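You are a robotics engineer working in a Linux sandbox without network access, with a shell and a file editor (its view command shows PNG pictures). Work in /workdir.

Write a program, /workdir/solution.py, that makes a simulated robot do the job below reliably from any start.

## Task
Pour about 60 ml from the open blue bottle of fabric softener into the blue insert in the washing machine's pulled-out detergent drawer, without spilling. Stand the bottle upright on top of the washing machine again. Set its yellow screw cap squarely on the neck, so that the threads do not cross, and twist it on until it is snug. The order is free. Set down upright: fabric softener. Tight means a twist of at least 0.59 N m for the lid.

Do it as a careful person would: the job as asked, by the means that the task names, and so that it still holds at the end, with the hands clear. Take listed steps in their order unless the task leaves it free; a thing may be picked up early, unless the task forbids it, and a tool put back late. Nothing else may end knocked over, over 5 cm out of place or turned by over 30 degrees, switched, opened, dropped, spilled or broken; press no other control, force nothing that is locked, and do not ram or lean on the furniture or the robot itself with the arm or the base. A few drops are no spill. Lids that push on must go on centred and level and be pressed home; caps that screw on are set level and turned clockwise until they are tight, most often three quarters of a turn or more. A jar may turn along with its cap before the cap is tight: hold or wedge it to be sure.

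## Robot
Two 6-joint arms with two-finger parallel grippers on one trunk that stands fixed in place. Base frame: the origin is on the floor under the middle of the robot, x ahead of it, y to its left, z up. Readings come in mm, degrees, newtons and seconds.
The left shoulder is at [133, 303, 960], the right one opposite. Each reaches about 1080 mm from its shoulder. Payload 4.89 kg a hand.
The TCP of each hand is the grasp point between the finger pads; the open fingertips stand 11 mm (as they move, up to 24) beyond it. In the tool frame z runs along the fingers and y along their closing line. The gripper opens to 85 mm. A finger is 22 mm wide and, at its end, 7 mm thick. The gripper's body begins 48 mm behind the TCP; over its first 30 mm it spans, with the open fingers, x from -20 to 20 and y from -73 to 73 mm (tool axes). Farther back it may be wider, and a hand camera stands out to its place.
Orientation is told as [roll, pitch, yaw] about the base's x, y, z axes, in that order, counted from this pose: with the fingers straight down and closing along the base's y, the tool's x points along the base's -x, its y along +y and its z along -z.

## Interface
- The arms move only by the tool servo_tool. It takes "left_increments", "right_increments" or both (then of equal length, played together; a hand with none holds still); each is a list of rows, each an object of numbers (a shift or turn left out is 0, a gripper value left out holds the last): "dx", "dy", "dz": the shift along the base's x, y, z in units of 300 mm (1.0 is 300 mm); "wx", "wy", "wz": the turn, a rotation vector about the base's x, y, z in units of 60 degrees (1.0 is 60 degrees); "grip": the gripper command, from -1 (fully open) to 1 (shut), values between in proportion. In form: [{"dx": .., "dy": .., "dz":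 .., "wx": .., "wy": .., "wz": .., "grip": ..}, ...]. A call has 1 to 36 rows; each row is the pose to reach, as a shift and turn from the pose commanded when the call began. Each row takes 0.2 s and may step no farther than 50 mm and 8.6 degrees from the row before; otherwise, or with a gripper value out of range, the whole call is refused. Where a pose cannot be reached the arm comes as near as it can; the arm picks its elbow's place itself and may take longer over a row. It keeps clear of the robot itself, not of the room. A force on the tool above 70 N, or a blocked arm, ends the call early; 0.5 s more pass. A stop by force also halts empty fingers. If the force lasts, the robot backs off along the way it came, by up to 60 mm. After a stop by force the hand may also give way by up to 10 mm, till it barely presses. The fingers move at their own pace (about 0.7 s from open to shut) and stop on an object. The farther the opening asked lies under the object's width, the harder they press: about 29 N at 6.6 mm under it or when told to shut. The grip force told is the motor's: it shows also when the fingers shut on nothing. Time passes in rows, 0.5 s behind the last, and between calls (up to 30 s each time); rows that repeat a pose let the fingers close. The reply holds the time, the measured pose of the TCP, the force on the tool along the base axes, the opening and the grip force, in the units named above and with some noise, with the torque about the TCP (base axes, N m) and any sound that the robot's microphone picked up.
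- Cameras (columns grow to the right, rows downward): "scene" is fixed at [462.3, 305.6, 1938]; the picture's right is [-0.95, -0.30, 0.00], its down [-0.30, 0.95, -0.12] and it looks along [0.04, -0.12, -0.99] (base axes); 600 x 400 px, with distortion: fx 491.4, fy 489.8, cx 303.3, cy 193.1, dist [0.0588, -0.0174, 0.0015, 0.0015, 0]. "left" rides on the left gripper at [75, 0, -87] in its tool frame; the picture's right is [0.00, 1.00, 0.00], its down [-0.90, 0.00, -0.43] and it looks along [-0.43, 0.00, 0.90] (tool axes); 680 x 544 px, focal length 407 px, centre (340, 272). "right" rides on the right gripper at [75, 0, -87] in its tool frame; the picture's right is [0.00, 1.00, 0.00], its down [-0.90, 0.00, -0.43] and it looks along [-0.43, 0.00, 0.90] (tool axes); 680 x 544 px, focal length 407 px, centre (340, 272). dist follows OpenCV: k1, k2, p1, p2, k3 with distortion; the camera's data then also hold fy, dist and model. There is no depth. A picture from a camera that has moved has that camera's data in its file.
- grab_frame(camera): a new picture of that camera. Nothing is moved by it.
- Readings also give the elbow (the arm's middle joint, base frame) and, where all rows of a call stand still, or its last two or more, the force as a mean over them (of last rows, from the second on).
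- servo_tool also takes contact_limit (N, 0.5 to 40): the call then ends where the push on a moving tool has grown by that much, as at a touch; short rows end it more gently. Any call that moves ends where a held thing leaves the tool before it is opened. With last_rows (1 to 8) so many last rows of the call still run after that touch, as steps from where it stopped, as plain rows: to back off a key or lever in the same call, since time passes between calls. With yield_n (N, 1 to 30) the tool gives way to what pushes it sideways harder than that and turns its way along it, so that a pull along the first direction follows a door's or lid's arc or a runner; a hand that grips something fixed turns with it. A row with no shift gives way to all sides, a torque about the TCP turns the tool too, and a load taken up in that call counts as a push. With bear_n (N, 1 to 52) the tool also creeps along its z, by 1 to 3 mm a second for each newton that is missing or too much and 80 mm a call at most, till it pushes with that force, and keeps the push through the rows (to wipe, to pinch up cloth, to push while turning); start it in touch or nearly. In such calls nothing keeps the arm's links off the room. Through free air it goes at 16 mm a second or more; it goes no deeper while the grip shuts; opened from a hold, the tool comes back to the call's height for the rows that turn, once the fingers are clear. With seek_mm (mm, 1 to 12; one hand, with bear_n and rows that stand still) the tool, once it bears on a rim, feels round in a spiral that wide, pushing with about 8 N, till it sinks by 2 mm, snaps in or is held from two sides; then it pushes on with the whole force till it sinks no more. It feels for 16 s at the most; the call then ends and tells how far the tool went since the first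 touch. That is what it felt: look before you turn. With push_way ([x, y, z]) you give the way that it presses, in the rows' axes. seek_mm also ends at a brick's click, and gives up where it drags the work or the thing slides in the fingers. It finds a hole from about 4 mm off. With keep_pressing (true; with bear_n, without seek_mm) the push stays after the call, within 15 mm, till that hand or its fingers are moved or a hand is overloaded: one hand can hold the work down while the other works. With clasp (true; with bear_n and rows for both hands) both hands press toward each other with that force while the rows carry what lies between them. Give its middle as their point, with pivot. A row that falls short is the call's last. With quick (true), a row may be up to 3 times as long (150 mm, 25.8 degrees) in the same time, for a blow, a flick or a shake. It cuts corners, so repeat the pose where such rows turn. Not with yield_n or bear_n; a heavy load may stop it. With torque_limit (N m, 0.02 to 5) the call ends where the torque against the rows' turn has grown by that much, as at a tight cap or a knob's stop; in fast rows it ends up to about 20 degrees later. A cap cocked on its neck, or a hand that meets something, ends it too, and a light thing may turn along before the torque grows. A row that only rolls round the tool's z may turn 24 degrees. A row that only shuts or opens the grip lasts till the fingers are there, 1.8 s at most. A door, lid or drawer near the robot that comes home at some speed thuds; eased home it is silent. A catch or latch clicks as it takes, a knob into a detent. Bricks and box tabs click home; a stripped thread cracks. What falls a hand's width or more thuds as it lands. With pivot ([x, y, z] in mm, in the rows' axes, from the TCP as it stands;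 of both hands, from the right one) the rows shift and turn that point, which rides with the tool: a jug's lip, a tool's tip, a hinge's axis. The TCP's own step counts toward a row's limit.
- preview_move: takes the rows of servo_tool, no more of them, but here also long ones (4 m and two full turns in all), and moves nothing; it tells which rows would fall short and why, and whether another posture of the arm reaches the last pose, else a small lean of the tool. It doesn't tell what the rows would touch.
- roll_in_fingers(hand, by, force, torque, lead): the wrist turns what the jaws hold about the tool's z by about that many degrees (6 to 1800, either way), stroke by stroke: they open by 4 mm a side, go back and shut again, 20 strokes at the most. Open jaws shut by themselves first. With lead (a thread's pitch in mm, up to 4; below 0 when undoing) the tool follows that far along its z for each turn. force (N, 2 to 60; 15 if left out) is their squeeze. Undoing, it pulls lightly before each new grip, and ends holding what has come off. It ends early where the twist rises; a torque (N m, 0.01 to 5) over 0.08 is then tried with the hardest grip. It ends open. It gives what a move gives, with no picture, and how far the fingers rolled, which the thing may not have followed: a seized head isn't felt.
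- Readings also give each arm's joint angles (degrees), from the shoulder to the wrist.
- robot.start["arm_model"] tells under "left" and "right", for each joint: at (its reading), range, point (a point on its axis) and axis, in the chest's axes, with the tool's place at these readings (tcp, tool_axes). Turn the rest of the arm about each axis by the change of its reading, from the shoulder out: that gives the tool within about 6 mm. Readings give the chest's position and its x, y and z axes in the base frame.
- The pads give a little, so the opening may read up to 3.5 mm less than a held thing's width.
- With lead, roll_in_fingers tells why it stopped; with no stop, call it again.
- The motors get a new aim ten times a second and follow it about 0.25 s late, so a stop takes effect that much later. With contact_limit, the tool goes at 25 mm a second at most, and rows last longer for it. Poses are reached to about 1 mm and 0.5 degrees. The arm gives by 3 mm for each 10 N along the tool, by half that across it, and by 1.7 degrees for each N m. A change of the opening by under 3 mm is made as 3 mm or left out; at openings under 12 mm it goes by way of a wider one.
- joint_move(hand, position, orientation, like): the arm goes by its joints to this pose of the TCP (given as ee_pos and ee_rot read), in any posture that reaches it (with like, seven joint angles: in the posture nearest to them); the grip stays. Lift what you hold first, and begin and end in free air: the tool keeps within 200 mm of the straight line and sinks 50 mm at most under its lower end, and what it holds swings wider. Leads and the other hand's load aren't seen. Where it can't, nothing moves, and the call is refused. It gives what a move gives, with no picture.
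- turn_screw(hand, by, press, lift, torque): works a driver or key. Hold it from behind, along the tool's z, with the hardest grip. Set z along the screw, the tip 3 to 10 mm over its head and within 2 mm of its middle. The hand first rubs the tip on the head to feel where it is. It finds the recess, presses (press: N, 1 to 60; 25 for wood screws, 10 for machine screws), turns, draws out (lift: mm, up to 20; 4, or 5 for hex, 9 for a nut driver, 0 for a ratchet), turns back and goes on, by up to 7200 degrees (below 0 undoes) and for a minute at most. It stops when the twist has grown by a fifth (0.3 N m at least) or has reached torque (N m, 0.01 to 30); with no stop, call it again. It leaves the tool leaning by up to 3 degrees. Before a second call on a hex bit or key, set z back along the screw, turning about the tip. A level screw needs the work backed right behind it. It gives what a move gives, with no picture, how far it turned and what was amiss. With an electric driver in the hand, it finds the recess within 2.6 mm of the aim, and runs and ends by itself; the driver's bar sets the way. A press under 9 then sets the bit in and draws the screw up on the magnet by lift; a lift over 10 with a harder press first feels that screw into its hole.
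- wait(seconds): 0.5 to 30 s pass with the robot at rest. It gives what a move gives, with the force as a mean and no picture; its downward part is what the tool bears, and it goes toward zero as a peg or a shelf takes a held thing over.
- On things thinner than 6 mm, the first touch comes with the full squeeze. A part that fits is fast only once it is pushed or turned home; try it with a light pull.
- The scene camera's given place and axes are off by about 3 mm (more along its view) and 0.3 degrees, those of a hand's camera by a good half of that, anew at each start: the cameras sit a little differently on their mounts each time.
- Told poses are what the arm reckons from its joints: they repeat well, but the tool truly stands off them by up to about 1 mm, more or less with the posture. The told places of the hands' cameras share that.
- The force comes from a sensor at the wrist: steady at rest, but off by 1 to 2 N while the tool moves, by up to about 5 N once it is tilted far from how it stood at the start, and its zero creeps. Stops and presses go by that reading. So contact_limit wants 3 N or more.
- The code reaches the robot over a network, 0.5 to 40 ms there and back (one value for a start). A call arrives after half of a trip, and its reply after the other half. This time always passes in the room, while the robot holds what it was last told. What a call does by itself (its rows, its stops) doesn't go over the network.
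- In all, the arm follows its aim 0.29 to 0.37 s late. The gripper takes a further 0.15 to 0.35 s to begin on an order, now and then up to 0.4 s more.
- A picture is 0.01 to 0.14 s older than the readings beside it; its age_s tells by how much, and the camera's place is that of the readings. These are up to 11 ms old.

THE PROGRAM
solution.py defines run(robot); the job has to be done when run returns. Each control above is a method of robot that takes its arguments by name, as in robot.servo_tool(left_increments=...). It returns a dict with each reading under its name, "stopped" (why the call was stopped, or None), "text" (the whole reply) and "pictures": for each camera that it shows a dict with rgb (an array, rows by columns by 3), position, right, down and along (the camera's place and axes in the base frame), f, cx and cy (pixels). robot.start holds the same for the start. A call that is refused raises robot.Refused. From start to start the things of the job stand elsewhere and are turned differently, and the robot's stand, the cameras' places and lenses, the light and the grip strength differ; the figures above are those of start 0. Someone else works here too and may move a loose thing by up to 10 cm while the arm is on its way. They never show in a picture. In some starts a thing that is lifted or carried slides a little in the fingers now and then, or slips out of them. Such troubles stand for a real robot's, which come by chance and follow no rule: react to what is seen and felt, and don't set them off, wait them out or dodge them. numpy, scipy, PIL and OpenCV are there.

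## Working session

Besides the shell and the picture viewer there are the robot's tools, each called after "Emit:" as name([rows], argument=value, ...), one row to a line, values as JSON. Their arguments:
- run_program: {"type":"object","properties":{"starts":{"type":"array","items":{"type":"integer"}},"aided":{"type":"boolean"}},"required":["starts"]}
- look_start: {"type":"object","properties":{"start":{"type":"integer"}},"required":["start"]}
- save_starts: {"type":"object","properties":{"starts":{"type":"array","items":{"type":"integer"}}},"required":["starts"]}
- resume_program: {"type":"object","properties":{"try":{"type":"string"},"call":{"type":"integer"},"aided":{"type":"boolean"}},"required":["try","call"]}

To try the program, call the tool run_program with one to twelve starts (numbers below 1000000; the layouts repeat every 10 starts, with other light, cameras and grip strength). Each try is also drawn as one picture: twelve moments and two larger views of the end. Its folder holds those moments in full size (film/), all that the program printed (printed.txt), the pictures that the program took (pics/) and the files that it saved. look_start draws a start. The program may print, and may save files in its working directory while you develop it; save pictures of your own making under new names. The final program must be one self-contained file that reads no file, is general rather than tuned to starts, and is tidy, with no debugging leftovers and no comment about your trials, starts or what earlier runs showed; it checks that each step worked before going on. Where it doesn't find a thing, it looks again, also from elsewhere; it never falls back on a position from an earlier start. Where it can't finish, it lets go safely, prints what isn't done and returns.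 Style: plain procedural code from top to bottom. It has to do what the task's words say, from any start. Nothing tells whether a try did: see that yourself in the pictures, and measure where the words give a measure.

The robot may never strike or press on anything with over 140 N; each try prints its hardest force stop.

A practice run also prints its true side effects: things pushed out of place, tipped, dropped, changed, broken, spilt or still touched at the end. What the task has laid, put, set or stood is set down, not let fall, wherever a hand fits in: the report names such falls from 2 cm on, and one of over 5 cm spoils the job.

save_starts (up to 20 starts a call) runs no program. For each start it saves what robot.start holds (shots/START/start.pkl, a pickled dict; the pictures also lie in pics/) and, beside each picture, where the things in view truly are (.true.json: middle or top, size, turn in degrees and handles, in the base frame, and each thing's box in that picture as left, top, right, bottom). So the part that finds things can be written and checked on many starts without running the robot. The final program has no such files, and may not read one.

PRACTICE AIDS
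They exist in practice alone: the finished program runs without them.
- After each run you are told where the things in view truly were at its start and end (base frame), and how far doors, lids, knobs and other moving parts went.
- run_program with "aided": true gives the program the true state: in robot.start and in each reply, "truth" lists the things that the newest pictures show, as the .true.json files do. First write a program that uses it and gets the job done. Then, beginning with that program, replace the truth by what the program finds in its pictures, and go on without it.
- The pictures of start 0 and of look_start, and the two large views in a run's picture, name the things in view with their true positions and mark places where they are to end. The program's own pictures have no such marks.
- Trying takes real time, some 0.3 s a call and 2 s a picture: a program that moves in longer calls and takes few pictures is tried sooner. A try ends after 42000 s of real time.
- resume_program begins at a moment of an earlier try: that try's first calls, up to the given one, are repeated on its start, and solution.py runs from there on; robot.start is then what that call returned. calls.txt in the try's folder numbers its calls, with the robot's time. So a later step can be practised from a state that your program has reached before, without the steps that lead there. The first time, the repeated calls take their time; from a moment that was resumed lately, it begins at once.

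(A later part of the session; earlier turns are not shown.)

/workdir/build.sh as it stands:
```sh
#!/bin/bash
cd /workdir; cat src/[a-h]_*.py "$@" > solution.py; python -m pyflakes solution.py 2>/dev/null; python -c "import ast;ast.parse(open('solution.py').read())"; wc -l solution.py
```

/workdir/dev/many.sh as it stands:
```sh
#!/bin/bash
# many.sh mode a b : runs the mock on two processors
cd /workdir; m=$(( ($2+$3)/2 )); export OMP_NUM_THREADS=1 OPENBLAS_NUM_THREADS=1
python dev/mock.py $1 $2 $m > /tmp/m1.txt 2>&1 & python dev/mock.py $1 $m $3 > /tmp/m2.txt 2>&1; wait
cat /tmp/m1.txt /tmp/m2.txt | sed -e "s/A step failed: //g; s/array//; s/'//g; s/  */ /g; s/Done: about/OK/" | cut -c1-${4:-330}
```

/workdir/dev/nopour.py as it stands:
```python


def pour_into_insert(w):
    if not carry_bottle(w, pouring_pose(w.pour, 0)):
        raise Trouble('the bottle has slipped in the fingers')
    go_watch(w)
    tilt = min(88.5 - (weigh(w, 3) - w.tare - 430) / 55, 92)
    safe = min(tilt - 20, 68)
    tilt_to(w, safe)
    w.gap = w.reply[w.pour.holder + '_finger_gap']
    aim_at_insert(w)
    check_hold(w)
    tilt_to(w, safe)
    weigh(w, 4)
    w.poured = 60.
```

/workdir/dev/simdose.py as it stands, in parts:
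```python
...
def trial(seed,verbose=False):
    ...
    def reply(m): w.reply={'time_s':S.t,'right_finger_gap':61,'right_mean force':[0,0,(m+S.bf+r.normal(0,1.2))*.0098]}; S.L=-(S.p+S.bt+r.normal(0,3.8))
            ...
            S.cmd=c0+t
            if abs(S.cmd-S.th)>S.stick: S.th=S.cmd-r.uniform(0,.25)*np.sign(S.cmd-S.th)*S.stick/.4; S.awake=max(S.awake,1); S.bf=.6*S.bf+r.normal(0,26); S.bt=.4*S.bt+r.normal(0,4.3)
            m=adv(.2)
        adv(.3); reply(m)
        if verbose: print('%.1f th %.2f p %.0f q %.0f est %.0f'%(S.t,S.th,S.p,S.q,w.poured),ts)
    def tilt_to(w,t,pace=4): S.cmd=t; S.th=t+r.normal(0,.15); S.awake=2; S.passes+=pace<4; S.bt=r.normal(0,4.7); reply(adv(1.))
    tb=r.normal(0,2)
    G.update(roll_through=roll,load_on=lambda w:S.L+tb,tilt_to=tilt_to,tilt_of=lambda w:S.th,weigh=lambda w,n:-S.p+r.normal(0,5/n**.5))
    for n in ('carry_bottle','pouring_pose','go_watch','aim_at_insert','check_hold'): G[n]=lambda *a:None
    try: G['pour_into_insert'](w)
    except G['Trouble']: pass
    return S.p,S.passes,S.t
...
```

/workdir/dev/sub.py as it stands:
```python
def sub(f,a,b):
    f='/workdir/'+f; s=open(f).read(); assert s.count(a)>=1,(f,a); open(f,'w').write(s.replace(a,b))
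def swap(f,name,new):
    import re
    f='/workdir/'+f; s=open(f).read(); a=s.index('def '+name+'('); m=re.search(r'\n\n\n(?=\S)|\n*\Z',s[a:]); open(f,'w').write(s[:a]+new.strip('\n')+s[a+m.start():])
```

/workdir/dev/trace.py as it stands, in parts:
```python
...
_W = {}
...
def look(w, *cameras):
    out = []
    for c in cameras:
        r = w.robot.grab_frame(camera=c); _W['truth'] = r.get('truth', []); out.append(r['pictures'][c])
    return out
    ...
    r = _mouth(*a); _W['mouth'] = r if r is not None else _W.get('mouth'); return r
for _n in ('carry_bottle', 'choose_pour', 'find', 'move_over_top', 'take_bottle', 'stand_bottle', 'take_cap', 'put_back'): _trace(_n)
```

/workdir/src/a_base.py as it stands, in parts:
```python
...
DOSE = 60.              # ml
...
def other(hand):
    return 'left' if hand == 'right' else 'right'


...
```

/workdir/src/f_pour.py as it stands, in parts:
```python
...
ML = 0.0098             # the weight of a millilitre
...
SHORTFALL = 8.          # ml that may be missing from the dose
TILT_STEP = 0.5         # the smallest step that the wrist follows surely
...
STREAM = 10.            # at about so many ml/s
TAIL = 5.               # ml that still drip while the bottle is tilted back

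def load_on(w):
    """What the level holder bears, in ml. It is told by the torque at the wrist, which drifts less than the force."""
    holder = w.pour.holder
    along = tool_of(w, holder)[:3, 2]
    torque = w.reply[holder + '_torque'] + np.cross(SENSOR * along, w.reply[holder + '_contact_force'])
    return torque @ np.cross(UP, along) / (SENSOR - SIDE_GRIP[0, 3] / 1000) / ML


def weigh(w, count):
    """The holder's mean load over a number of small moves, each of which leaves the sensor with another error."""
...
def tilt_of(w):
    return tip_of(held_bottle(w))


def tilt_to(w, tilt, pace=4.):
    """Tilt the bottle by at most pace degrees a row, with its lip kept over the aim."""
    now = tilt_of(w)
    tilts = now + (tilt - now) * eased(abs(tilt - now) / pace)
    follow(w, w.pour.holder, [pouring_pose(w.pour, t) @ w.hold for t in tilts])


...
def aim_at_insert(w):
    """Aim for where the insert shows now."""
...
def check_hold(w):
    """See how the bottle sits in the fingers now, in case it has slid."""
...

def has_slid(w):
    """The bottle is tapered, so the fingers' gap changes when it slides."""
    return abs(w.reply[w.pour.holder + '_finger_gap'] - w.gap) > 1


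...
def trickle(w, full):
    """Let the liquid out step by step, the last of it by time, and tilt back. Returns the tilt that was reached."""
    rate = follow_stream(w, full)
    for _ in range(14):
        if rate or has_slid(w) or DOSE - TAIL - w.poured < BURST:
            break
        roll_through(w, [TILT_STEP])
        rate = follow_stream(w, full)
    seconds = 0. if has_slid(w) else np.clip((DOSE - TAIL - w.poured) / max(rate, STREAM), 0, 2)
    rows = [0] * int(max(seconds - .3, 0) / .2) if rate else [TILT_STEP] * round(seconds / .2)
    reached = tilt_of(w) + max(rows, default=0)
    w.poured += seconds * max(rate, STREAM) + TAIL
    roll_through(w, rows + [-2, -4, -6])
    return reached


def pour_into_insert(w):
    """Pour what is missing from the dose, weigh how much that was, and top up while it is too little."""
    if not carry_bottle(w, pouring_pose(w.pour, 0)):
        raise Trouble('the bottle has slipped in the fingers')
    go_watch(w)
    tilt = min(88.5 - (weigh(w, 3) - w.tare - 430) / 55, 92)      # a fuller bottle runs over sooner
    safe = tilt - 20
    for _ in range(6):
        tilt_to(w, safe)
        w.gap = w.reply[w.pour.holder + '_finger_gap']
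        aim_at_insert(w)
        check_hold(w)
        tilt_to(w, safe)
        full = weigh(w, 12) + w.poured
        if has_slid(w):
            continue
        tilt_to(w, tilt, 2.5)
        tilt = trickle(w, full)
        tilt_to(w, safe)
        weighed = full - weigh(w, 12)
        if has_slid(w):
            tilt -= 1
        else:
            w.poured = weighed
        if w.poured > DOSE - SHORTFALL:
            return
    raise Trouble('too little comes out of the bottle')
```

```bash
cd /workdir; python - <<'EOF'
import sys; sys.path.insert(0,'dev')
from sub import *
sub('src/f_pour.py','''    for _ in range(6):
        tilt_to(w, safe)
        w.gap = w.reply[w.pour.holder + '_finger_gap']
        aim_at_insert(w)
        check_hold(w)
        tilt_to(w, safe)
        full = weigh(w, 12) + w.poured
        if has_slid(w):
            continue
        tilt_to(w, tilt, 2.5)
        tilt = trickle(w, full)
        tilt_to(w, safe)
        weighed = full - weigh(w, 12)
        if has_slid(w):
            tilt -= 1
        else:
            w.poured = weighed
        if w.poured > DOSE - SHORTFALL:
            return
''','''    tilt_to(w, safe)
    line_up(w, safe)
    full = weigh(w, 14) + w.poured
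    for _ in range(6):
        if has_slid(w):
            line_up(w, safe)
        tilt_to(w, tilt, 2.5)
        tilt = trickle(w, full) - TILT_STEP
        tilt_to(w, safe)
        w.poured = full - weigh(w, 14)
        if w.poured > DOSE - SHORTFALL:
            return
''')
sub('src/f_pour.py','''def has_slid(w):
    """The bottle is tapered, so the fingers' gap changes when it slides."""
    return abs(w.reply[w.pour.holder + '_finger_gap'] - w.gap) > 1
''','''def line_up(w, tilt):
    """Bring the lip of the tilted bottle over the insert as both show now."""
    w.gap = w.reply[w.pour.holder + '_finger_gap']
    aim_at_insert(w)
    check_hold(w)
    tilt_to(w, tilt)


def has_slid(w):
    """Whether the fingers' gap has changed since the bottle was lined up."""
    return abs(w.reply[w.pour.holder + '_finger_gap'] - w.gap) > .9
''')
sub('dev/simdose.py',"G[n]=lambda *a:None","G[n]=lambda *a:True")
sub('dev/nopour.py','''    w.gap = w.reply[w.pour.holder + '_finger_gap']
    aim_at_insert(w)
    check_hold(w)
    tilt_to(w, safe)
''','''    line_up(w, safe)
''')
EOF
python dev/simdose.py; for t in 4 6 7; do sed "s/^TAIL = 5. /TAIL = $t. /" -i src/f_pour.py; echo TAIL $t; python dev/simdose.py; sed "s/^TAIL = $t. /TAIL = 5. /" -i src/f_pour.py; done; grep -h "gap" runs/018_start5/printed.txt | cut -c1-200
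```

```text
mean 61.1 sd 6.2 [39. 47. 52. 57. 61. 65. 71. 76. 80.] [  0 848  73  27  14   7  31] t 55
TAIL 4
mean 62.2 sd 6.1 [43. 49. 52. 58. 62. 66. 72. 77. 80.] [  0 881  64  19  12   6  18] t 55
TAIL 6
mean 60.1 sd 6.0 [39. 46. 51. 56. 60. 64. 70. 74. 80.] [  0 818  82  29  19   8  44] t 56
TAIL 7
mean 59.3 sd 6.0 [39. 45. 50. 55. 59. 63. 69. 73. 80.] [  0 791  83  35  21  10  60] t 56
66 load 287.8 [284. 275. 298. 284. 288. 279. 299. 288. 294. 289.] gap [59.9 59.9 59.9 59.9 59.9 59.9 59.9 59.9 59.9 59.9] F -418 Tz 0.062
80 load 292.0 [289. 299. 291. 299. 289. 288. 279. 299. 298. 289.] gap [59.9 59.9 59.9 59.9 59.9 59.9 59.9 59.9 59.9 59.9] F -407 Tz 0.059
94 load 295.9 [303. 299. 295. 294. 299. 288. 288. 304. 294. 295.] gap [59.9 59.9 59.9 59.9 59.9 59.9 59.9 59.9 59.9 59.9] F -411 Tz 0.049
109 load 290.4 [275. 299. 288. 299. 280. 286. 302. 294. 294. 287.] gap [59.9 59.9 59.9 59.9 59.9 59.9 58.9 58.9 58.9 58.9] F -392 Tz 0.044
123 load 291.2 [302. 293. 298. 297. 294. 278. 283. 293. 298. 277.] gap [58.9 58.9 58.9 58.9 58.9 58.9 58.9 58.9 58.9 58.9] F -385 Tz 0.043
137 load 282.2 [279. 274. 288. 282. 273. 283. 278. 288. 288. 288.] gap [58.9 58.9 58.9 58.9 58.9 58.9 58.9 58.9 58.9 58.9] F -386 Tz 0.049
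151 load 289.7 [296. 293. 278. 293. 292. 286. 292. 292. 283. 293.] gap [58.9 58.9 58.9 58.9 58.9 58.9 58.9 58.9 58.9 58.9] F -404 Tz 0.042
```

```bash
cd /workdir; python - <<'EOF'
import sys; sys.path.insert(0,'dev')
from sub import *
sub('src/f_pour.py',"tilt = trickle(w, full) - TILT_STEP","tilt = trickle(w, full)")
sub('src/f_pour.py',"and tilt back. Returns the tilt that was reached.","and tilt back. Returns the tilt to go on from.")
sub('src/f_pour.py',"    return reached\n","    return reached - TILT_STEP * (2 if has_slid(w) else rate > 0)\n")
EOF
for t in 5 6 7; do sed "s/^TAIL = 5. /TAIL = $t. /" -i src/f_pour.py; echo TAIL $t; python dev/simdose.py; sed "s/^TAIL = $t. /TAIL = 5. /" -i src/f_pour.py; done; sed "s/^TAIL = 5. /TAIL = 6. /" -i src/f_pour.py; sed -i "s/for _n in ('carry_bottle', /for _n in ('carry_bottle', 'pour_into_insert', /" dev/trace.py; cat >> dev/trace.py <<'EOF'
_rt = roll_through
def roll_through(w, tilts):
    _rt(w, tilts); h = w.pour.holder
    _W.setdefault('rolls', []).append((w.reply['time_s'], list(map(float, tilts)), float(tilt_of(w)), w.reply.get(h + '_mean force', [0, 0, 0])[2] / ML, float(load_on(w)), w.reply[h + '_finger_gap']))
    import json; json.dump(_W['rolls'], open('rolls.json', 'w'))
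_stand = stand_bottle
def stand_bottle(w):
    look(w, other(w.pour.holder)); _stand(w)
EOF
./build.sh dev/trace.py; timeout 300 dev/many.sh real 0 4
```

```text
TAIL 5
mean 61.9 sd 5.7 [48. 51. 53. 58. 62. 66. 71. 76. 86.] [  0 848  74  66  11   0   1] t 54
TAIL 6
mean 61.2 sd 5.6 [48. 51. 52. 57. 61. 65. 71. 76. 86.] [  0 818  90  72  18   1   1] t 54
TAIL 7
mean 60.7 sd 5.4 [48. 51. 52. 57. 60. 64. 70. 75. 82.] [  0 791  95  90  20   3   1] t 54
1483 solution.py
0 t 262 cpu 5 looks 13 (right, 60, 1, -1, 868) station [214. 231.] 60 ml 55 worst (-11.6, right, servo, ([556., 294., 960.]), 171) [b, OK 55 ml] 
1 t 237 cpu 5 looks 11 (right, 45, 1, -1, 868) station [252. 199.] 45 ml 59 worst (-0.9, left, servo, ([ 321., 20., 1028.]), 153) [OK 59 ml] 
2 t 266 cpu 11 looks 13 (right, 30, 1, -1, 868) station [253. 163.] 30 ml 59 worst (-7.5, right, servo, ([ 528., -131., 877.]), 62) [c0, OK 59 ml] 
3 t 258 cpu 5 looks 13 (right, 30, 1, -1, 868) station [249. 195.] -150 ml 58 worst (-0.0, right, servo, ([637., 262., 960.]), 255) [b, OK 58 ml] 
```

```bash
cd /workdir; ls; ls src dev runs; wc -l src/* solution.py; cat build.sh
```

```text
build.sh
dev
pics
runs
shots
solution.py
src
start0
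dev:
a.png
alt.py
b.png
crop.py
dbg1.py
dbg2.py
e1.py
e2.py
e3.py
e4.py
e5.py
e6.py
lib0.py
log.sh
many.sh
mock.py
mont.py
nopour.py
ov.py
ov_left.png
ov_right.png
ov_scene.png
pic_at.py
resume.py
showlog.py
simdose.py
simdose2.py
sub.py
t1.py
t10.py
t11.py
t12.py
t13.py
t2.py
t3.py
t4.py
t5.py
t6.py
t7.py
t8.py
t9.py
trace.py
x1.py
x2.py
x3.py
x4.py
x5.py
x6.py
x7.py
x8.py
xlib.py

runs:
002_start1
003_start1
004_start1
005_start1
006_start1
007_start1
008_start1
009_start1
010_start0
010_start7
011_start0
011_start2
011_start7
012_start2
013_start2
014_start2
015_start2
016_start2
017_start2
017_start3
017_start4
017_start5
018_start5
019_start4
019_start5
020_start4
021_start4
022_start4
023_start5
024_start5
025_start5

src:
a_base.py
b_see.py
c_plan.py
d_move.py
e_steps.py
f_pour.py
g_cap.py
h_run.py
   298 src/a_base.py
   181 src/b_see.py
   263 src/c_plan.py
   109 src/d_move.py
   220 src/e_steps.py
   157 src/f_pour.py
   118 src/g_cap.py
    71 src/h_run.py
  1483 solution.py
  2900 total
#!/bin/bash
cd /workdir; cat src/[a-h]_*.py "$@" > solution.py; python -m pyflakes solution.py 2>/dev/null; python -c "import ast;ast.parse(open('solution.py').read())"; wc -l solution.py
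```

```bash
cd /workdir; cat src/a_* src/b_* src/c_*
```

```text
"""Pour fabric softener into the washing machine's drawer, stand the bottle back and screw its cap on.

One hand (the holder) grips the bottle from the side, pours by rolling and steadies the bottle afterwards.
The other (the capper) works from above: it watches, turns the bottle by its neck if need be, and fits the cap.
Units are mm, degrees, N and s. Poses are 4 x 4 matrices in the base frame; `w` holds what is known of the world.
"""
import warnings
from itertools import islice, product
from types import SimpleNamespace

import cv2
import numpy as np
from scipy.optimize import least_squares
from scipy.spatial.transform import Rotation

warnings.filterwarnings('ignore', 'Gimbal lock')     # a level hand has many equal sets of Euler angles

HANDS = ('right', 'left')
UP = np.array([0., 0., 1.])

DOSE = 60.              # ml
TWIST = 0.78            # N m, safely above the 0.59 that counts as tight
TOP = 850.              # height of the washing machine's top
INSERT_FOOT = 741.      # height of the drawer's floor
MOUTH = 237.            # heights over the bottle's foot: the mouth as it shows in pictures,
RIM = 263.              # the rim that the cap meets and the liquid runs over,
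NECK = 244.             # and where the neck is gripped from above
CAP_HALF = 18.          # half the cap's height; its frame lies at its middle, with z toward its closed end
CAP_RADIUS = 24.2
CAP_SEAT = 11.          # how far the cap's middle sinks under the rim before the thread takes it
SHORT = 10.             # a grip from above stays this far short of the spot that it is meant for

# Boxes in the machine's frame: origin under its front left corner, x along the front, y toward the wall.
FURNITURE = np.array([[[0, 0, 0], [1200, 500, TOP]],               # washing machine and dryer
                      [[197, -50, 0], [1200, 0, 815]],             # their dials and doors
                      [[15, -200, 0], [197, -148, 817]],           # the drawer's front and handle
                      [[-3000, -3000, 0], [3000, 3000, 797]],      # the drawer and all else that is low
                      [[-3000, 500, 0], [3000, 3000, 3000]]])      # the wall
MAST = np.array([[-115, -35, 0], [-45, 35, 2000]])                 # on the robot's trunk, in the base frame
# Upright cylinders (x, radius, height) that enclose each loose thing with room to spare.
BULK = {'bottle': [(-23, 42, 215), (23, 42, 215), (0, 28, RIM + 3)], 'cap': [(0, 36, 26)],
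        'soap': [(0, 39, 140), (0, 28, 186)]}


class Trouble(Exception):
    """A step did not work out."""


# ---------------------------------------------------------------- geometry

def turn(axis, degrees):
    return Rotation.from_rotvec(np.radians(degrees) * np.asarray(axis, float)).as_matrix()


def pose(position, axes=np.eye(3)):
    frame = np.eye(4)
    frame[:3, :3], frame[:3, 3] = axes, position
    return frame


def standing(x, y, yaw=0., z=TOP):
    return pose([x, y, z], turn(UP, yaw))


def resting(x, y, yaw=0., tip=0):
    """The cap's pose on the top: upright (tip 0), lying with its closed end toward the yaw (90) or upside down (180)."""
    return pose([x, y, TOP + (CAP_RADIUS if tip == 90 else CAP_HALF)], turn(UP, yaw) @ turn([0, 1, 0], tip))


def tip_of(frame):
    return np.degrees(np.arccos(np.clip(frame[2, 2], -1, 1)))


def lies(cap):
    return 45 < tip_of(cap) < 135


def yaw_of(frame):
    return np.degrees(np.arctan2(frame[1, 0], frame[0, 0]))


def place(frames, points):
    """Points given in each of the frames, in the frames' parent."""
    return np.asarray(points, float) @ np.swapaxes(frames[..., :3, :3], -1, -2) + frames[..., None, :3, 3]


def raised(frame, height):
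    return pose(height * UP) @ frame


def backed(tool, distance):
    """The tool's pose drawn back along its fingers."""
    return tool @ pose([0, 0, -distance])


def from_above(position, yaw, lean=0.):
    """A pose with the fingers down, leaning toward the yaw that the hand's camera faces."""
    return pose(position, turn(UP, yaw) @ turn([0, 1, 0], 180 - lean))


def difference(a, b):
    """Shift and rotation vector that lead from pose a to pose b."""
    return b[:3, 3] - a[:3, 3], np.degrees(Rotation.from_matrix(b[:3, :3] @ a[:3, :3].T).as_rotvec())


def distance(a, b):
    return np.linalg.norm(a[:3, 3] - b[:3, 3])


def between(a, b, parts):
    """Poses at these parts of the straight way from a to b."""
    shift, rotation = difference(a, b)
    frames = np.tile(a, (len(parts), 1, 1))
    frames[:, :3, :3] = turn(np.outer(parts, rotation), 1) @ a[:3, :3]
    frames[:, :3, 3] += np.outer(parts, shift)
    return frames


def eased(steps):
    """Parts of a way, from rest to rest, none of which is longer than the steps-th part."""
    count = int(np.pi / 2 * steps) + 1
    return (1 - np.cos(np.pi * np.arange(1, count + 1) / count)) / 2


def route(*poses, step=45.):
    """Poses on straight lines through the given ones, at most step mm and a sixth as many degrees apart."""
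    legs = []
    for a, b in zip(poses, poses[1:]):
        shift, rotation = np.linalg.norm(difference(a, b), axis=1)
        legs.append(between(a, b, eased(max(shift, 6 * rotation) / step)))
    return np.concatenate(legs)


def rings(sections, squareness=1., count=24):
    """Points on level ovals, each given as (height, half length, half width)."""
    angle = np.linspace(0, 2 * np.pi, count, endpoint=False)
    x, y = (np.sign(v) * np.abs(v) ** (1 / squareness) for v in (np.cos(angle), np.sin(angle)))
    return np.vstack([np.column_stack([a * x, b * y, np.full(count, z)]) for z, a, b in sections])


SIDE_GRIP = pose([-10, 0, 110], [[0, 0, 1], [0, -1, 0], [1, 0, 0]])    # the holder's tool in the bottle's frame
BOTTLE_HULL = rings([(0, 56, 33), (70, 56, 33), (135, 56, 33), (195, 56, 33), (230, 23, 23), (RIM, 23, 23)], 1.3, 12)
CAP_HULL = rings([(z, CAP_RADIUS, CAP_RADIUS) for z in (-CAP_HALF, CAP_HALF)], count=8)
HULLS = {'bottle': BOTTLE_HULL, 'cap': CAP_HULL}


# ---------------------------------------------------------------- the arms

SHOULDER = np.array([60., -420., 960.])     # of the right arm; the left arm is its mirror image
UPPER_ARM, FOREARM, WRIST_SIDE, WRIST_LINK, HAND_LENGTH = 425., 392., 134., 100., 242.
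JOINT_LIMITS = np.array([[-165, -90, 20, -60, 22, -170], [165, 105, 146, 265, 135, 170]])
# Spheres (x, y, z, radius) round the gripper and its camera, in the tool's frame.
HAND_SPHERES = np.array([[0, 0, -95, 46], [85, 0, -100, 34], [-50, 0, -75, 28], [0, 48, -40, 28], [0, -48, -40, 28],
                         [0, 44, 2, 15], [0, -44, 2, 15]], float)
TRUNK_END, FOREARM_END, WRIST_END = 7, 12, 17       # where these parts end in the list of an arm's spheres


def mirror(hand):
    return np.array([1., 1. if hand == 'right' else -1., 1.])


def dot(a, b):
    return (a * b).sum(-1)


def joints_for(hand, tools, wrist):
    """Joint angles for tool poses, elbow up, NaN where out of reach. wrist is the sign of the fifth joint."""
    tools = np.asarray(tools).reshape(-1, 4, 4)
    x, z, tcp = (tools[:, :3, k] * mirror(hand) for k in (0, 2, 3))
    centre = tcp - HAND_LENGTH * z - SHOULDER
    with np.errstate(invalid='ignore', divide='ignore'):
        pan = np.arctan2(centre[:, 1], centre[:, 0]) - np.arcsin(WRIST_SIDE / np.hypot(centre[:, 0], centre[:, 1]))
        out = np.column_stack([np.cos(pan), np.sin(pan), 0 * pan])
        side = np.cross(UP, out)
        bend = wrist * np.arccos(dot(z, side))
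        link = np.cross(z, side) / np.sin(bend)[:, None]
        end = centre - WRIST_LINK * link
        far, high = dot(end, out), end[:, 2]
        elbow = np.arccos((far ** 2 + high ** 2 - UPPER_ARM ** 2 - FOREARM ** 2) / (2 * UPPER_ARM * FOREARM))
        lift = np.arctan2(far, high) - np.arctan2(FOREARM * np.sin(elbow), UPPER_ARM + FOREARM * np.cos(elbow))
        nod = (lift + elbow - np.arctan2(-link[:, 2], dot(link, out)) + 1.3) % (2 * np.pi) - 1.3
        roll = np.arctan2(-dot(x, np.cross(z, link)), -dot(x, link))
    return np.degrees(np.column_stack([pan, lift, elbow, nod, bend, roll]))


def arm_spheres(hand, joints, load=()):
    """Centres (one set for each row of joints) and radii of spheres round the arm, its hand and the load."""
    pan, lift, elbow, nod, bend, roll = np.radians(np.atleast_2d(joints)).T[:, :, None]
    out = np.hstack([np.cos(pan), np.sin(pan), 0 * pan])
    side = np.cross(UP, out)
    upper, fore, link, across = (out * np.sin(a) + UP * np.cos(a) for a in
                                 (lift, lift + elbow, lift + elbow - nod + np.pi / 2, lift + elbow - nod + np.pi))
    z = across * np.sin(bend) + side * np.cos(bend)
    x = -link * np.cos(roll) - np.cross(z, link) * np.sin(roll)
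    knee = SHOULDER + UPPER_ARM * upper
    end = knee + FOREARM * fore
    centre = end + WRIST_SIDE * side + WRIST_LINK * link
    spheres = [(SHOULDER + 0 * z, 90), (SHOULDER - 100 * UP + 0 * z, 90)]
    spheres += [(SHOULDER + 138 * side + t * UPPER_ARM * upper, 78) for t in (0, .25, .5, .75, 1)]
    spheres += [(knee + 7 * side + t * FOREARM * fore, r) for t, r in ((0, 75), (.2, 60), (.4, 60), (.6, 60), (.8, 60))]
    spheres += [(end - 5 * side, 65), (end + WRIST_SIDE * side - 12 * link, 65), (centre - 12 * z, 63),
                (centre + 50 * z, 55), (centre + 100 * z, 55)]
    x, z, tcp = x * mirror(hand), z * mirror(hand), (centre + HAND_LENGTH * z) * mirror(hand)
    carried = np.vstack([HAND_SPHERES, *load])
    centres = np.concatenate([np.stack([c for c, _ in spheres], 1) * mirror(hand),
                              tcp[:, None] + carried[:, :3] @ np.stack([x, np.cross(z, x), z], 1)], 1)
    return centres, np.r_[[r for _, r in spheres], carried[:, 3]]


def tools_for(hand, joints):
    """The tool's pose for each row of joints, from where the ends of its axes and its origin go."""
    points = arm_spheres(hand, joints, [np.eye(4)])[0][:, -4:]
    return np.array([pose(ends[3], (ends[:3] - ends[3]).T) for ends in points])


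def load_of(hull, grip, margin):
    """Spheres round a held thing, in the tool's frame. grip is the tool's pose in the thing's frame."""
    return [np.column_stack([place(np.linalg.inv(grip), hull), np.full(len(hull), margin)])]


def sphere_gap(a, b):
    """Least gap between two sets of spheres, for each row of the first."""
    square = dot(a[0], a[0])[:, :, None] + dot(b[0], b[0])[:, None] - 2 * a[0] @ np.swapaxes(b[0], 1, 2)
    return (np.sqrt(np.abs(square)) - a[1][:, None] - b[1]).min((1, 2))


def box_gap(points, box):
    beyond = np.maximum(box[0] - points, points - box[1])
    return np.linalg.norm(np.maximum(beyond, 0), axis=-1) + np.minimum(beyond.max(-1), 0)


def room_round(w, hand, joints, things, load=()):
    """For each row of joints, the room that the arm keeps from the furniture, the things and itself."""
    centres, radii = arm_spheres(hand, joints, load)
    local = place(np.linalg.inv(w.machine), centres)
    gaps = [box_gap(local, box) for box in FURNITURE] + [box_gap(centres, MAST)]
    for name, frame in things.items():
        for x, radius, height in BULK[name]:
            offset = centres - place(frame, [[x, 0, 0]])
            aside, above = np.hypot(offset[..., 0], offset[..., 1]) - radius, offset[..., 2] - height
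            gaps.append(np.hypot(np.maximum(aside, 0), np.maximum(above, 0)))
    room = (np.min(gaps, 0) - radii)[:, TRUNK_END - 3:].min(1)
    for near, far in ((TRUNK_END, FOREARM_END), (FOREARM_END, WRIST_END)):
        room = np.minimum(room, sphere_gap((centres[:, :near], radii[:near]), (centres[:, far:], radii[far:])))
    return room


def clearance(w, hand, joints, things, load=()):
    """The room round the arm or its distance from joint limits and singular postures, whichever is less."""
    angles = np.array(joints)
    angles[:, 4] = np.abs(angles[:, 4])
    slack = 3 * np.minimum(angles - JOINT_LIMITS[0], JOINT_LIMITS[1] - angles).min(1)
    slopes = np.radians(np.cumsum(angles[:, 1:4] * [1, 1, -1], 1) + [0, 0, 90])
    reach = np.sin(slopes) @ [UPPER_ARM, FOREARM, WRIST_LINK]
    return np.nan_to_num(np.min([room_round(w, hand, joints, things, load), slack, reach - 100], 0), nan=-1000.)


def swept(hand, joints, load=()):
    """All the spheres that an arm passes through, as one set."""
    centres, radii = arm_spheres(hand, joints, load)
    return centres.reshape(1, -1, 3), np.tile(radii, len(centres))


def other(hand):
    return 'left' if hand == 'right' else 'right'


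def without(w, *names):
    """The things on the top that are in the way, leaving out those named."""
    return {name: frame for name, frame in w.things.items() if name in BULK and name not in names}


def tool_of(w, hand):
    axes = Rotation.from_euler('xyz', w.reply[hand + '_ee_rot'], degrees=True).as_matrix()
    return pose(w.reply[hand + '_ee_pos'], axes @ np.diag([-1., 1., -1.]))


def joints_of(w, hand):
    return np.delete(w.reply[hand + '_joint angles'], 2)[None]


def wrist_of(w, hand):
    return np.sign(joints_of(w, hand)[0, 4])


def body_of(w, hand):
    return arm_spheres(hand, joints_of(w, hand))


def is_holding(w, hand):
    return w.reply[hand + '_finger_gap'] > 20 and w.reply[hand + '_grasp_force'] > 8


def busy_arm(w, hand):
    """The other arm's spheres if it holds something and so cannot make way for this hand, else None."""
    return body_of(w, other(hand)) if is_holding(w, other(hand)) else None


# ---------------------------------------------------------------- seeing

# For each thing: range of hue, least saturation, least brightness, height of its frame, and its outline.
LOOKS = {
    'bottle': ((216, 250), .40, .03, TOP, np.vstack([rings([(MOUTH, 21.8, 21.8)]), rings(
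        [(2, 49.5, 19), (40, 51.5, 21), (130, 54.6, 28.5), (150, 55, 30.7), (170, 54, 30.8)], 1.3)])),
    'cap': ((33, 64), .50, .10, TOP + CAP_HALF, rings([(-18, 24.2, 24.2), (17.5, 23.5, 23.5)], count=60)),
    'soap': ((85, 160), .18, .10, TOP, rings([(2, 29, 29), (128, 28.5, 28.5)])),
    'insert': ((190, 216), .30, .08, INSERT_FOOT, rings([(12, 54, 54), (50, 55, 55)], 3.5, 32)),
}
COMPASS = rings([(0, 1, 1)], count=32)[:, :2].T


def project(picture, points):
    offset = np.asarray(points) - picture['position']
    depth = np.maximum(offset @ picture['along'], 1.)
    x, y = (np.clip(offset @ picture[axis] / depth, -1.5, 1.5) for axis in ('right', 'down'))
    k1, k2, p1, p2, k3 = picture.get('dist', np.zeros(5))
    r2 = x * x + y * y
    gain = 1 + r2 * (k1 + r2 * (k2 + r2 * k3))
    x, y = x * gain + 2 * p1 * x * y + p2 * (r2 + 2 * x * x), y * gain + p1 * (r2 + 2 * y * y) + 2 * p2 * x * y
    return np.stack([picture['cx'] + picture['f'] * x, picture['cy'] + picture.get('fy', picture['f']) * y], -1)


def on_level(picture, pixel, z):
    """The point at height z that a pixel shows, lens distortion aside."""
    x, y = (np.asarray(pixel) - [picture['cx'], picture['cy']]) / picture['f']
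    ray = x * np.array(picture['right']) + y * np.array(picture['down']) + picture['along']
    return picture['position'] + ray * (z - picture['position'][2]) / ray[2]
< truncated lines 328-470 >
...doms of frame_for; None if it is not there."""
    shape = LOOKS[name][4]
    grow = int(25 * pixels_per_mm(picture, place(expected, shape).mean(0)))
    mask = colour_mask(picture, name) & outline_mask(picture, place(expected, shape), grow)
    if mask.sum() < 200:
        return None
    frame, share = fit_outline(picture, mask, shape, lambda n: expected @ frame_for(n), [np.zeros(3)])
    return frame if share > .45 else None


# ---------------------------------------------------------------- planning

TILTS = np.arange(0., 111., 5.)
APPROACH = 125.         # a hand starts this far from its grip
CARRY = 25.             # the holder carries the bottle this high over the top,
HOP = 19.               # and a hand from above moves a thing this high over it
LEANS = (0, 10, -10, 20, -20, 35, -35, 45, -45)     # a hand from above may lean to reach farther or past an obstacle


def room_for(w, hand, joints, things, load=(), avoid=None):
    """The clearance at each row of joints, also from the spheres to avoid."""
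    room = clearance(w, hand, joints, things, load)
    return room if avoid is None else np.fmin(room, sphere_gap(arm_spheres(hand, joints, load), avoid))


def room_at(w, hand, wrist, tools, things, load=(), avoid=None):
    """The joints for tool poses and the clearance at each."""
    joints = joints_for(hand, tools, wrist)
    return joints, room_for(w, hand, joints, things, load, avoid)


def stays_clear(room):
    """Whether the room along a way is enough: as much as at its ends, and growing if it begins in a tight place."""
    least = max(min(0, room[0], room[-1]), -15)
    return np.all(room >= np.minimum(least, room[0] + 2 * np.arange(len(room))) - 3)


def way_between(w, hand, wrist, start, goal, things, load=(), avoid=None, step=45.):
    """Rows of joints that take the tool from start to goal straight, over the things or by a point aside. Else None."""
    def detours():
        yield []
        for height in (1050, 1190, 1270):
            yield [raised(end, height - end[2, 3]) for end in (start, goal) if end[2, 3] < height - 10]
        shifts = sorted(np.mgrid[-240:241:80, -240:241:80, 0:241:80].reshape(3, -1).T, key=np.linalg.norm)
        points = np.array([pose(shift) for shift in shifts]) @ between(start, goal, [.5])
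        yield from points[room_at(w, hand, wrist, points, things, load, avoid)[1] > 5][:30, None]

    for detour in detours():
        joints, room = room_at(w, hand, wrist, [start, *route(start, *detour, goal, step=step)], things, load, avoid)
        if np.abs(np.diff(joints, axis=0)).max() < 40 and stays_clear(room):
            return joints[1:]
    return None


def joint_route(hand, a, b):
    """Rows of joints on the straight line from a to b, so close together that the tool can step from one to the next."""
    tools = tools_for(hand, np.linspace(a, b, 21))
    steps = np.linalg.norm([difference(*pair) for pair in zip(tools, tools[1:])], axis=2) / [44, 7.5]
    return a + np.outer(eased(20 * steps.max()), b - a)


def joint_way(w, hand, goal, things, avoid):
    """Rows of joints that take an empty hand to the goal's joints by way of one of many scattered postures. Else None.

    If the wrist has to change to its other posture, it does so there, by its bend alone.
    """
    def is_clear(a, b):
        return stays_clear(room_for(w, hand, np.linspace(a, b, 3 + int(np.abs(b - a).max() / 3)), things, (), avoid))

    start, rng = joints_of(w, hand)[0], np.random.default_rng(0)
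    if room_for(w, hand, goal[None], things, (), avoid)[0] < -15:
        return None
    firsts = start + rng.random((4000, 1)) * (goal - start) + rng.normal(0, [30, 25, 25, 50, 35, 50], (4000, 6))
    firsts[:, 4] = np.sign(start[4]) * (np.abs(firsts[:, 4]) if start[4] * goal[4] > 0 else 32)
    seconds = firsts * [1, 1, 1, 1, np.sign(start[4] * goal[4]), 1]
    room = np.minimum(*(room_for(w, hand, joints, things, (), avoid) for joints in (firsts, seconds)))
    length = (np.abs(firsts - start) + np.abs(goal - seconds)) @ [3, 3, 2, 1, 1, .5]
    for k in np.argsort(length):
        if room[k] > 25 and is_clear(goal, seconds[k]) and is_clear(start, firsts[k]):
            return np.vstack([joint_route(hand, start, firsts[k]), seconds[k], joint_route(hand, seconds[k], goal)])
    return None


def way_to(w, hand, goal, things, wrist, avoid, load=(), step=45.):
    """Rows of joints that take a hand from where it is to a goal, a load without swinging it. None if there are none."""
    way = None
    if wrist_of(w, hand) == wrist:
        way = way_between(w, hand, wrist, tool_of(w, hand), goal, things, load, avoid, step)
    if way is None and not load:
        way = joint_way(w, hand, joints_for(hand, goal, wrist)[0], things, avoid)
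    return way


def grips_from_above(w, hand, spot, things, avoid=None, leans=(0,), least=0, yaws=range(0, 360, 15)):
    """Clear poses for gripping at a spot from above, the most comfortable first."""
    for lean in leans:
        grips = backed(np.array([from_above(spot, yaw, lean) for yaw in yaws]), SHORT)
        joints, room = room_at(w, hand, 1, grips, things, (), avoid)
        room = np.minimum(room, room_at(w, hand, 1, backed(grips, APPROACH), things, (), avoid)[1])
        order = np.argsort(np.abs(joints[:, 5]) / 10 - np.minimum(room, 10))
        yield from grips[order][room[order] >= least]


def pouring_pose(pour, tilt):
    """The bottle's pose at a tilt, with its lip over the aim."""
    axes = turn(UP, pour.yaw) @ turn([1, 0, 0], -pour.side * tilt)
    lip = np.r_[pour.aim[:2] - 8 * pour.side * turn(UP, pour.yaw)[:2, 1], np.interp(tilt, TILTS, pour.heights)]
    return pose(lip - axes @ [0, 21 * pour.side, RIM], axes)


def pouring_aim(w):
    """The middle of that part of the insert which is not under the machine's front."""
    x, y = (np.linalg.inv(w.machine) @ w.things['insert'])[:2, 3]
    return place(w.machine, [[x, min(y, (y - 58) / 2), 0]])[0]


def pour_options(w, holder):
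    """Ways for a hand to pour, each with the lowest lip heights that keep everything clear, the best first."""
    load, things, options = load_of(BOTTLE_HULL, SIDE_GRIP, 16), without(w, 'bottle'), []
    for yaw in yaw_of(w.machine) + np.arange(0, 360, 15):
        for side, wrist in ((1, -1), (-1, -1), (1, 1), (-1, 1)):
            pour = SimpleNamespace(holder=holder, wrist=wrist, yaw=yaw, side=side, aim=pouring_aim(w), heights=0 * TILTS)
            bottles = np.array([pouring_pose(pour, tilt) for tilt in TILTS])
            pour.heights += np.interp(TILTS, [0, 40], [TOP + CARRY, 825]) - place(bottles, BOTTLE_HULL)[..., 2].min(1)
            for _ in range(12):
                tools = bottles @ SIDE_GRIP
                tools[:, 2, 3] += pour.heights
                joints = joints_for(holder, tools, wrist)
                if not np.abs(joints[0, 5]) < 90:
                    break
                room = clearance(w, holder, joints, things, load)
                if room.min() >= 0:
                    pour.heights[TILTS >= 85] = pour.heights[TILTS >= 85].max()
                    pour.heights = np.maximum.accumulate(pour.heights[::-1])[::-1]
                    pour.cost = pour.heights[-1] + np.abs(joints[:, 2] - 100).max() - min(np.abs(joints[:, 4]).min(), 45)
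                    options.append(pour)
                    break
                pour.heights += 8 * (room < 0)
    return sorted(options, key=lambda option: option.cost)


def station_room(w, pour, bottles):
    """For bottles standing so, the room for the holder to grip them from the side and the capper from above."""
    capper, things = other(pour.holder), without(w, 'bottle')
    shoulder = SHOULDER * mirror(capper)
    necks = np.array([from_above(foot + RIM * UP, np.degrees(np.arctan2(*(foot - shoulder)[1::-1])))
                      for foot in bottles[:, :3, 3]])
    room = np.full(len(bottles), 30.)
    for back in (0, APPROACH):
        holding = joints_for(pour.holder, backed(bottles @ SIDE_GRIP, back), pour.wrist)
        capping = joints_for(capper, backed(necks, back), 1)
        room = np.min([room, clearance(w, pour.holder, holding, things), clearance(w, capper, capping, things),
                       sphere_gap(arm_spheres(pour.holder, holding), arm_spheres(capper, capping))], 0)
    for frame in things.values():
        room = np.minimum(room, np.linalg.norm(bottles[:, :2, 3] - frame[:2, 3], axis=1) - 125)
    return np.nan_to_num(room, nan=-1000.)


def leads_to_pour(w, pour, bottle):
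    """Whether the holder can carry the bottle between this place and the insert."""
    return way_between(w, pour.holder, pour.wrist, raised(bottle, CARRY) @ SIDE_GRIP, pouring_pose(pour, 0) @ SIDE_GRIP,
                       without(w, 'bottle'), load_of(BOTTLE_HULL, SIDE_GRIP, 10)) is not None


def stations(w, pour, near, reaches=((0,), LEANS, ())):
    """Places well within the top where the holder can stand the bottle and the capper close it, the best first.

    They leave the capper room to take the cap with one of the given sets of leans; an empty set asks for none.
    """
    bottles = np.array([w.machine @ standing(x, y, yaw) for x in range(90, 491, 40) for y in range(120, 341, 36)
                        for yaw in range(0, 360, 15)])
    room = station_room(w, pour, bottles)
    twist = np.degrees(np.arccos(np.clip(bottles[:, :3, 0] @ turn(UP, pour.yaw)[:, 0], -1, 1)))
    order = np.argsort(np.linalg.norm(bottles[:, :2, 3] - near[:2], axis=1) / 25 + twist / 6 - room)
    for leans in reaches:
        for bottle in bottles[order][room[order] >= 0][:100]:
            holder = arm_spheres(pour.holder, joints_for(pour.holder, bottle @ SIDE_GRIP, pour.wrist))
            grips = grips_from_above(w, other(pour.holder), w.things['cap'][:3, 3],
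                                     dict(without(w, 'cap'), bottle=bottle), holder, leans, least=3)
            if (not leans or next(grips, None) is not None) and leads_to_pour(w, pour, bottle):
                yield bottle


def pour_sweep(pour):
    joints = joints_for(pour.holder, [pouring_pose(pour, tilt) @ SIDE_GRIP for tilt in TILTS[::2]], pour.wrist)
    return swept(pour.holder, joints, load_of(BOTTLE_HULL, SIDE_GRIP, 25))


def watch_poses(w, pour):
    """Poses from which the capper's camera sees the insert and the bottle's neck, clear of the pouring arm."""
    capper, mouth = other(pour.holder), pour.yaw + 90 * pour.side
    choices = [(off, far, z) for off in range(-135, 136, 15) for far in (90, 130, 170, 210) for z in (990, 1050, 1110)]
    tools = np.array([from_above(pour.aim + turn(UP, mouth + off) @ [far, 0, z], mouth + off + 180)
                      for off, far, z in choices])
    _, room = room_at(w, capper, 1, tools, without(w, 'bottle'), (), pour_sweep(pour))
    behind_front = place(np.linalg.inv(w.machine) @ tools, [[75, 0, -87]])[:, 0, 1]
    cost = np.abs(choices) @ [.2, 1, 1] + 3 * np.maximum(behind_front + 20, 0)
    order = np.argsort(cost)
    return tools[order][room[order] >= 5]


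def choose_pour(w):
    """The holder and its way of pouring: the best that has a station on the top to go with it."""
    options = [option for hand in HANDS for option in pour_options(w, hand)[:8]]
    for pour in options:
        watch = watch_poses(w, pour)
        pour.cost += distance(watch[0], pose(pour.aim + 800 * UP)) / 4 if len(watch) else 200
    for leans in ((0,), LEANS, ()):
        for pour in sorted(options, key=lambda option: option.cost):
            if next(stations(w, pour, pour.aim, [leans]), None) is not None:
                return pour
    raise Trouble('found no way to reach both the bottle and the insert')


def cap_grips(w, hands, cap, leans, least=0):
    """Each hand's clear grips on a resting cap. A lying one is taken round its wall or across its ends."""
    yaws = yaw_of(cap[:, 2:]) + np.arange(0, 360, 90) if lies(cap) else range(0, 360, 15)
    return [(hand, grip) for hand in hands
            for grip in grips_from_above(w, hand, cap[:3, 3], without(w, 'cap'), busy_arm(w, hand), leans, least, yaws)]


def readiness(w, hands, cap):
    """A score for a resting cap: being upright counts most, then whether the next step is within reach."""
    if tip_of(cap) < 45:
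        next_step = cap_grips(w, [other(w.pour.holder)], cap, (0,), 10)
    else:
        next_step = [grip for _, grip in cap_grips(w, hands, cap, (45, -45), 2)
                     if not lies(cap) or grip[:3, 2] @ cap[:3, 2] < -.5]
    return (2 if next_step else bool(cap_grips(w, hands, cap, (0,), 5))) - round(tip_of(cap) / 30)


def free_spots(w, name):
    """Points well within the top that have room round them for the named thing."""
    spots = place(w.machine, [[x, y, TOP] for x in range(120, 481, 60) for y in range(120, 361, 80)])
    return [spot for spot in spots
            if all(np.hypot(*(spot - frame[:3, 3])[:2]) > 118 for frame in without(w, name).values())]


def cap_moves(w, hands):
    """Moves (hand, grip, target) of the cap that leave it readier than it is, the best first.

    A hand that takes the cap leaning by 45 degrees and sets it down leaning the other way gives it a quarter turn.
    """
    cap, things, scores, moves = w.things['cap'], without(w, 'cap'), {}, []
    now = readiness(w, hands, cap)
    for hand in hands:
        shifts = [(lean, lean) for lean in LEANS if cap_grips(w, [hand], cap, (lean,))][:2]
        for lean, end_lean in shifts + ([(45, -45), (-45, 45)] if tip_of(cap) > 45 else []):
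            ends = [end for spot in free_spots(w, 'cap') for end in grips_from_above(
                w, hand, spot + CAP_HALF * UP, things, busy_arm(w, hand), (end_lean,), 0, range(0, 360, 30))]
            for (_, grip), end in product(cap_grips(w, [hand], cap, (lean,))[:4], ends):
                target = end @ np.linalg.inv(grip) @ cap
                target[2, 3] = TOP + (CAP_RADIUS if lies(target) else CAP_HALF)
                key = tuple(target[:3, 2:].round(1).flat)
                if key not in scores:
                    scores[key] = readiness(w, hands, target)
                if scores[key] > now:
                    effort = np.linalg.norm(difference(grip, end), axis=1) @ [1, 2] + 3 * abs(lean)
                    effort += 500 * abs(grip[:3, 1] @ cap[:3, 2])       # its ends give a poor hold
                    moves.append((effort - 2000 * scores[key], hand, grip, target))
    return [move[1:] for move in sorted(moves, key=lambda move: move[0])]


def out_of_the_way(w, hands):
    """Places for the bottle, those first that leave the hands the most grips on the cap."""
    def grips_left(bottle):
        imagined = SimpleNamespace(**{**vars(w), 'things': dict(w.things, bottle=bottle)})
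        return len(cap_grips(imagined, hands, w.things['cap'], LEANS))

    places = [pose(spot, w.things['bottle'][:3, :3]) for spot in free_spots(w, 'bottle')]
    return sorted((bottle for bottle in places if distance(bottle, w.things['bottle']) > 70), key=grips_left, reverse=True)
```

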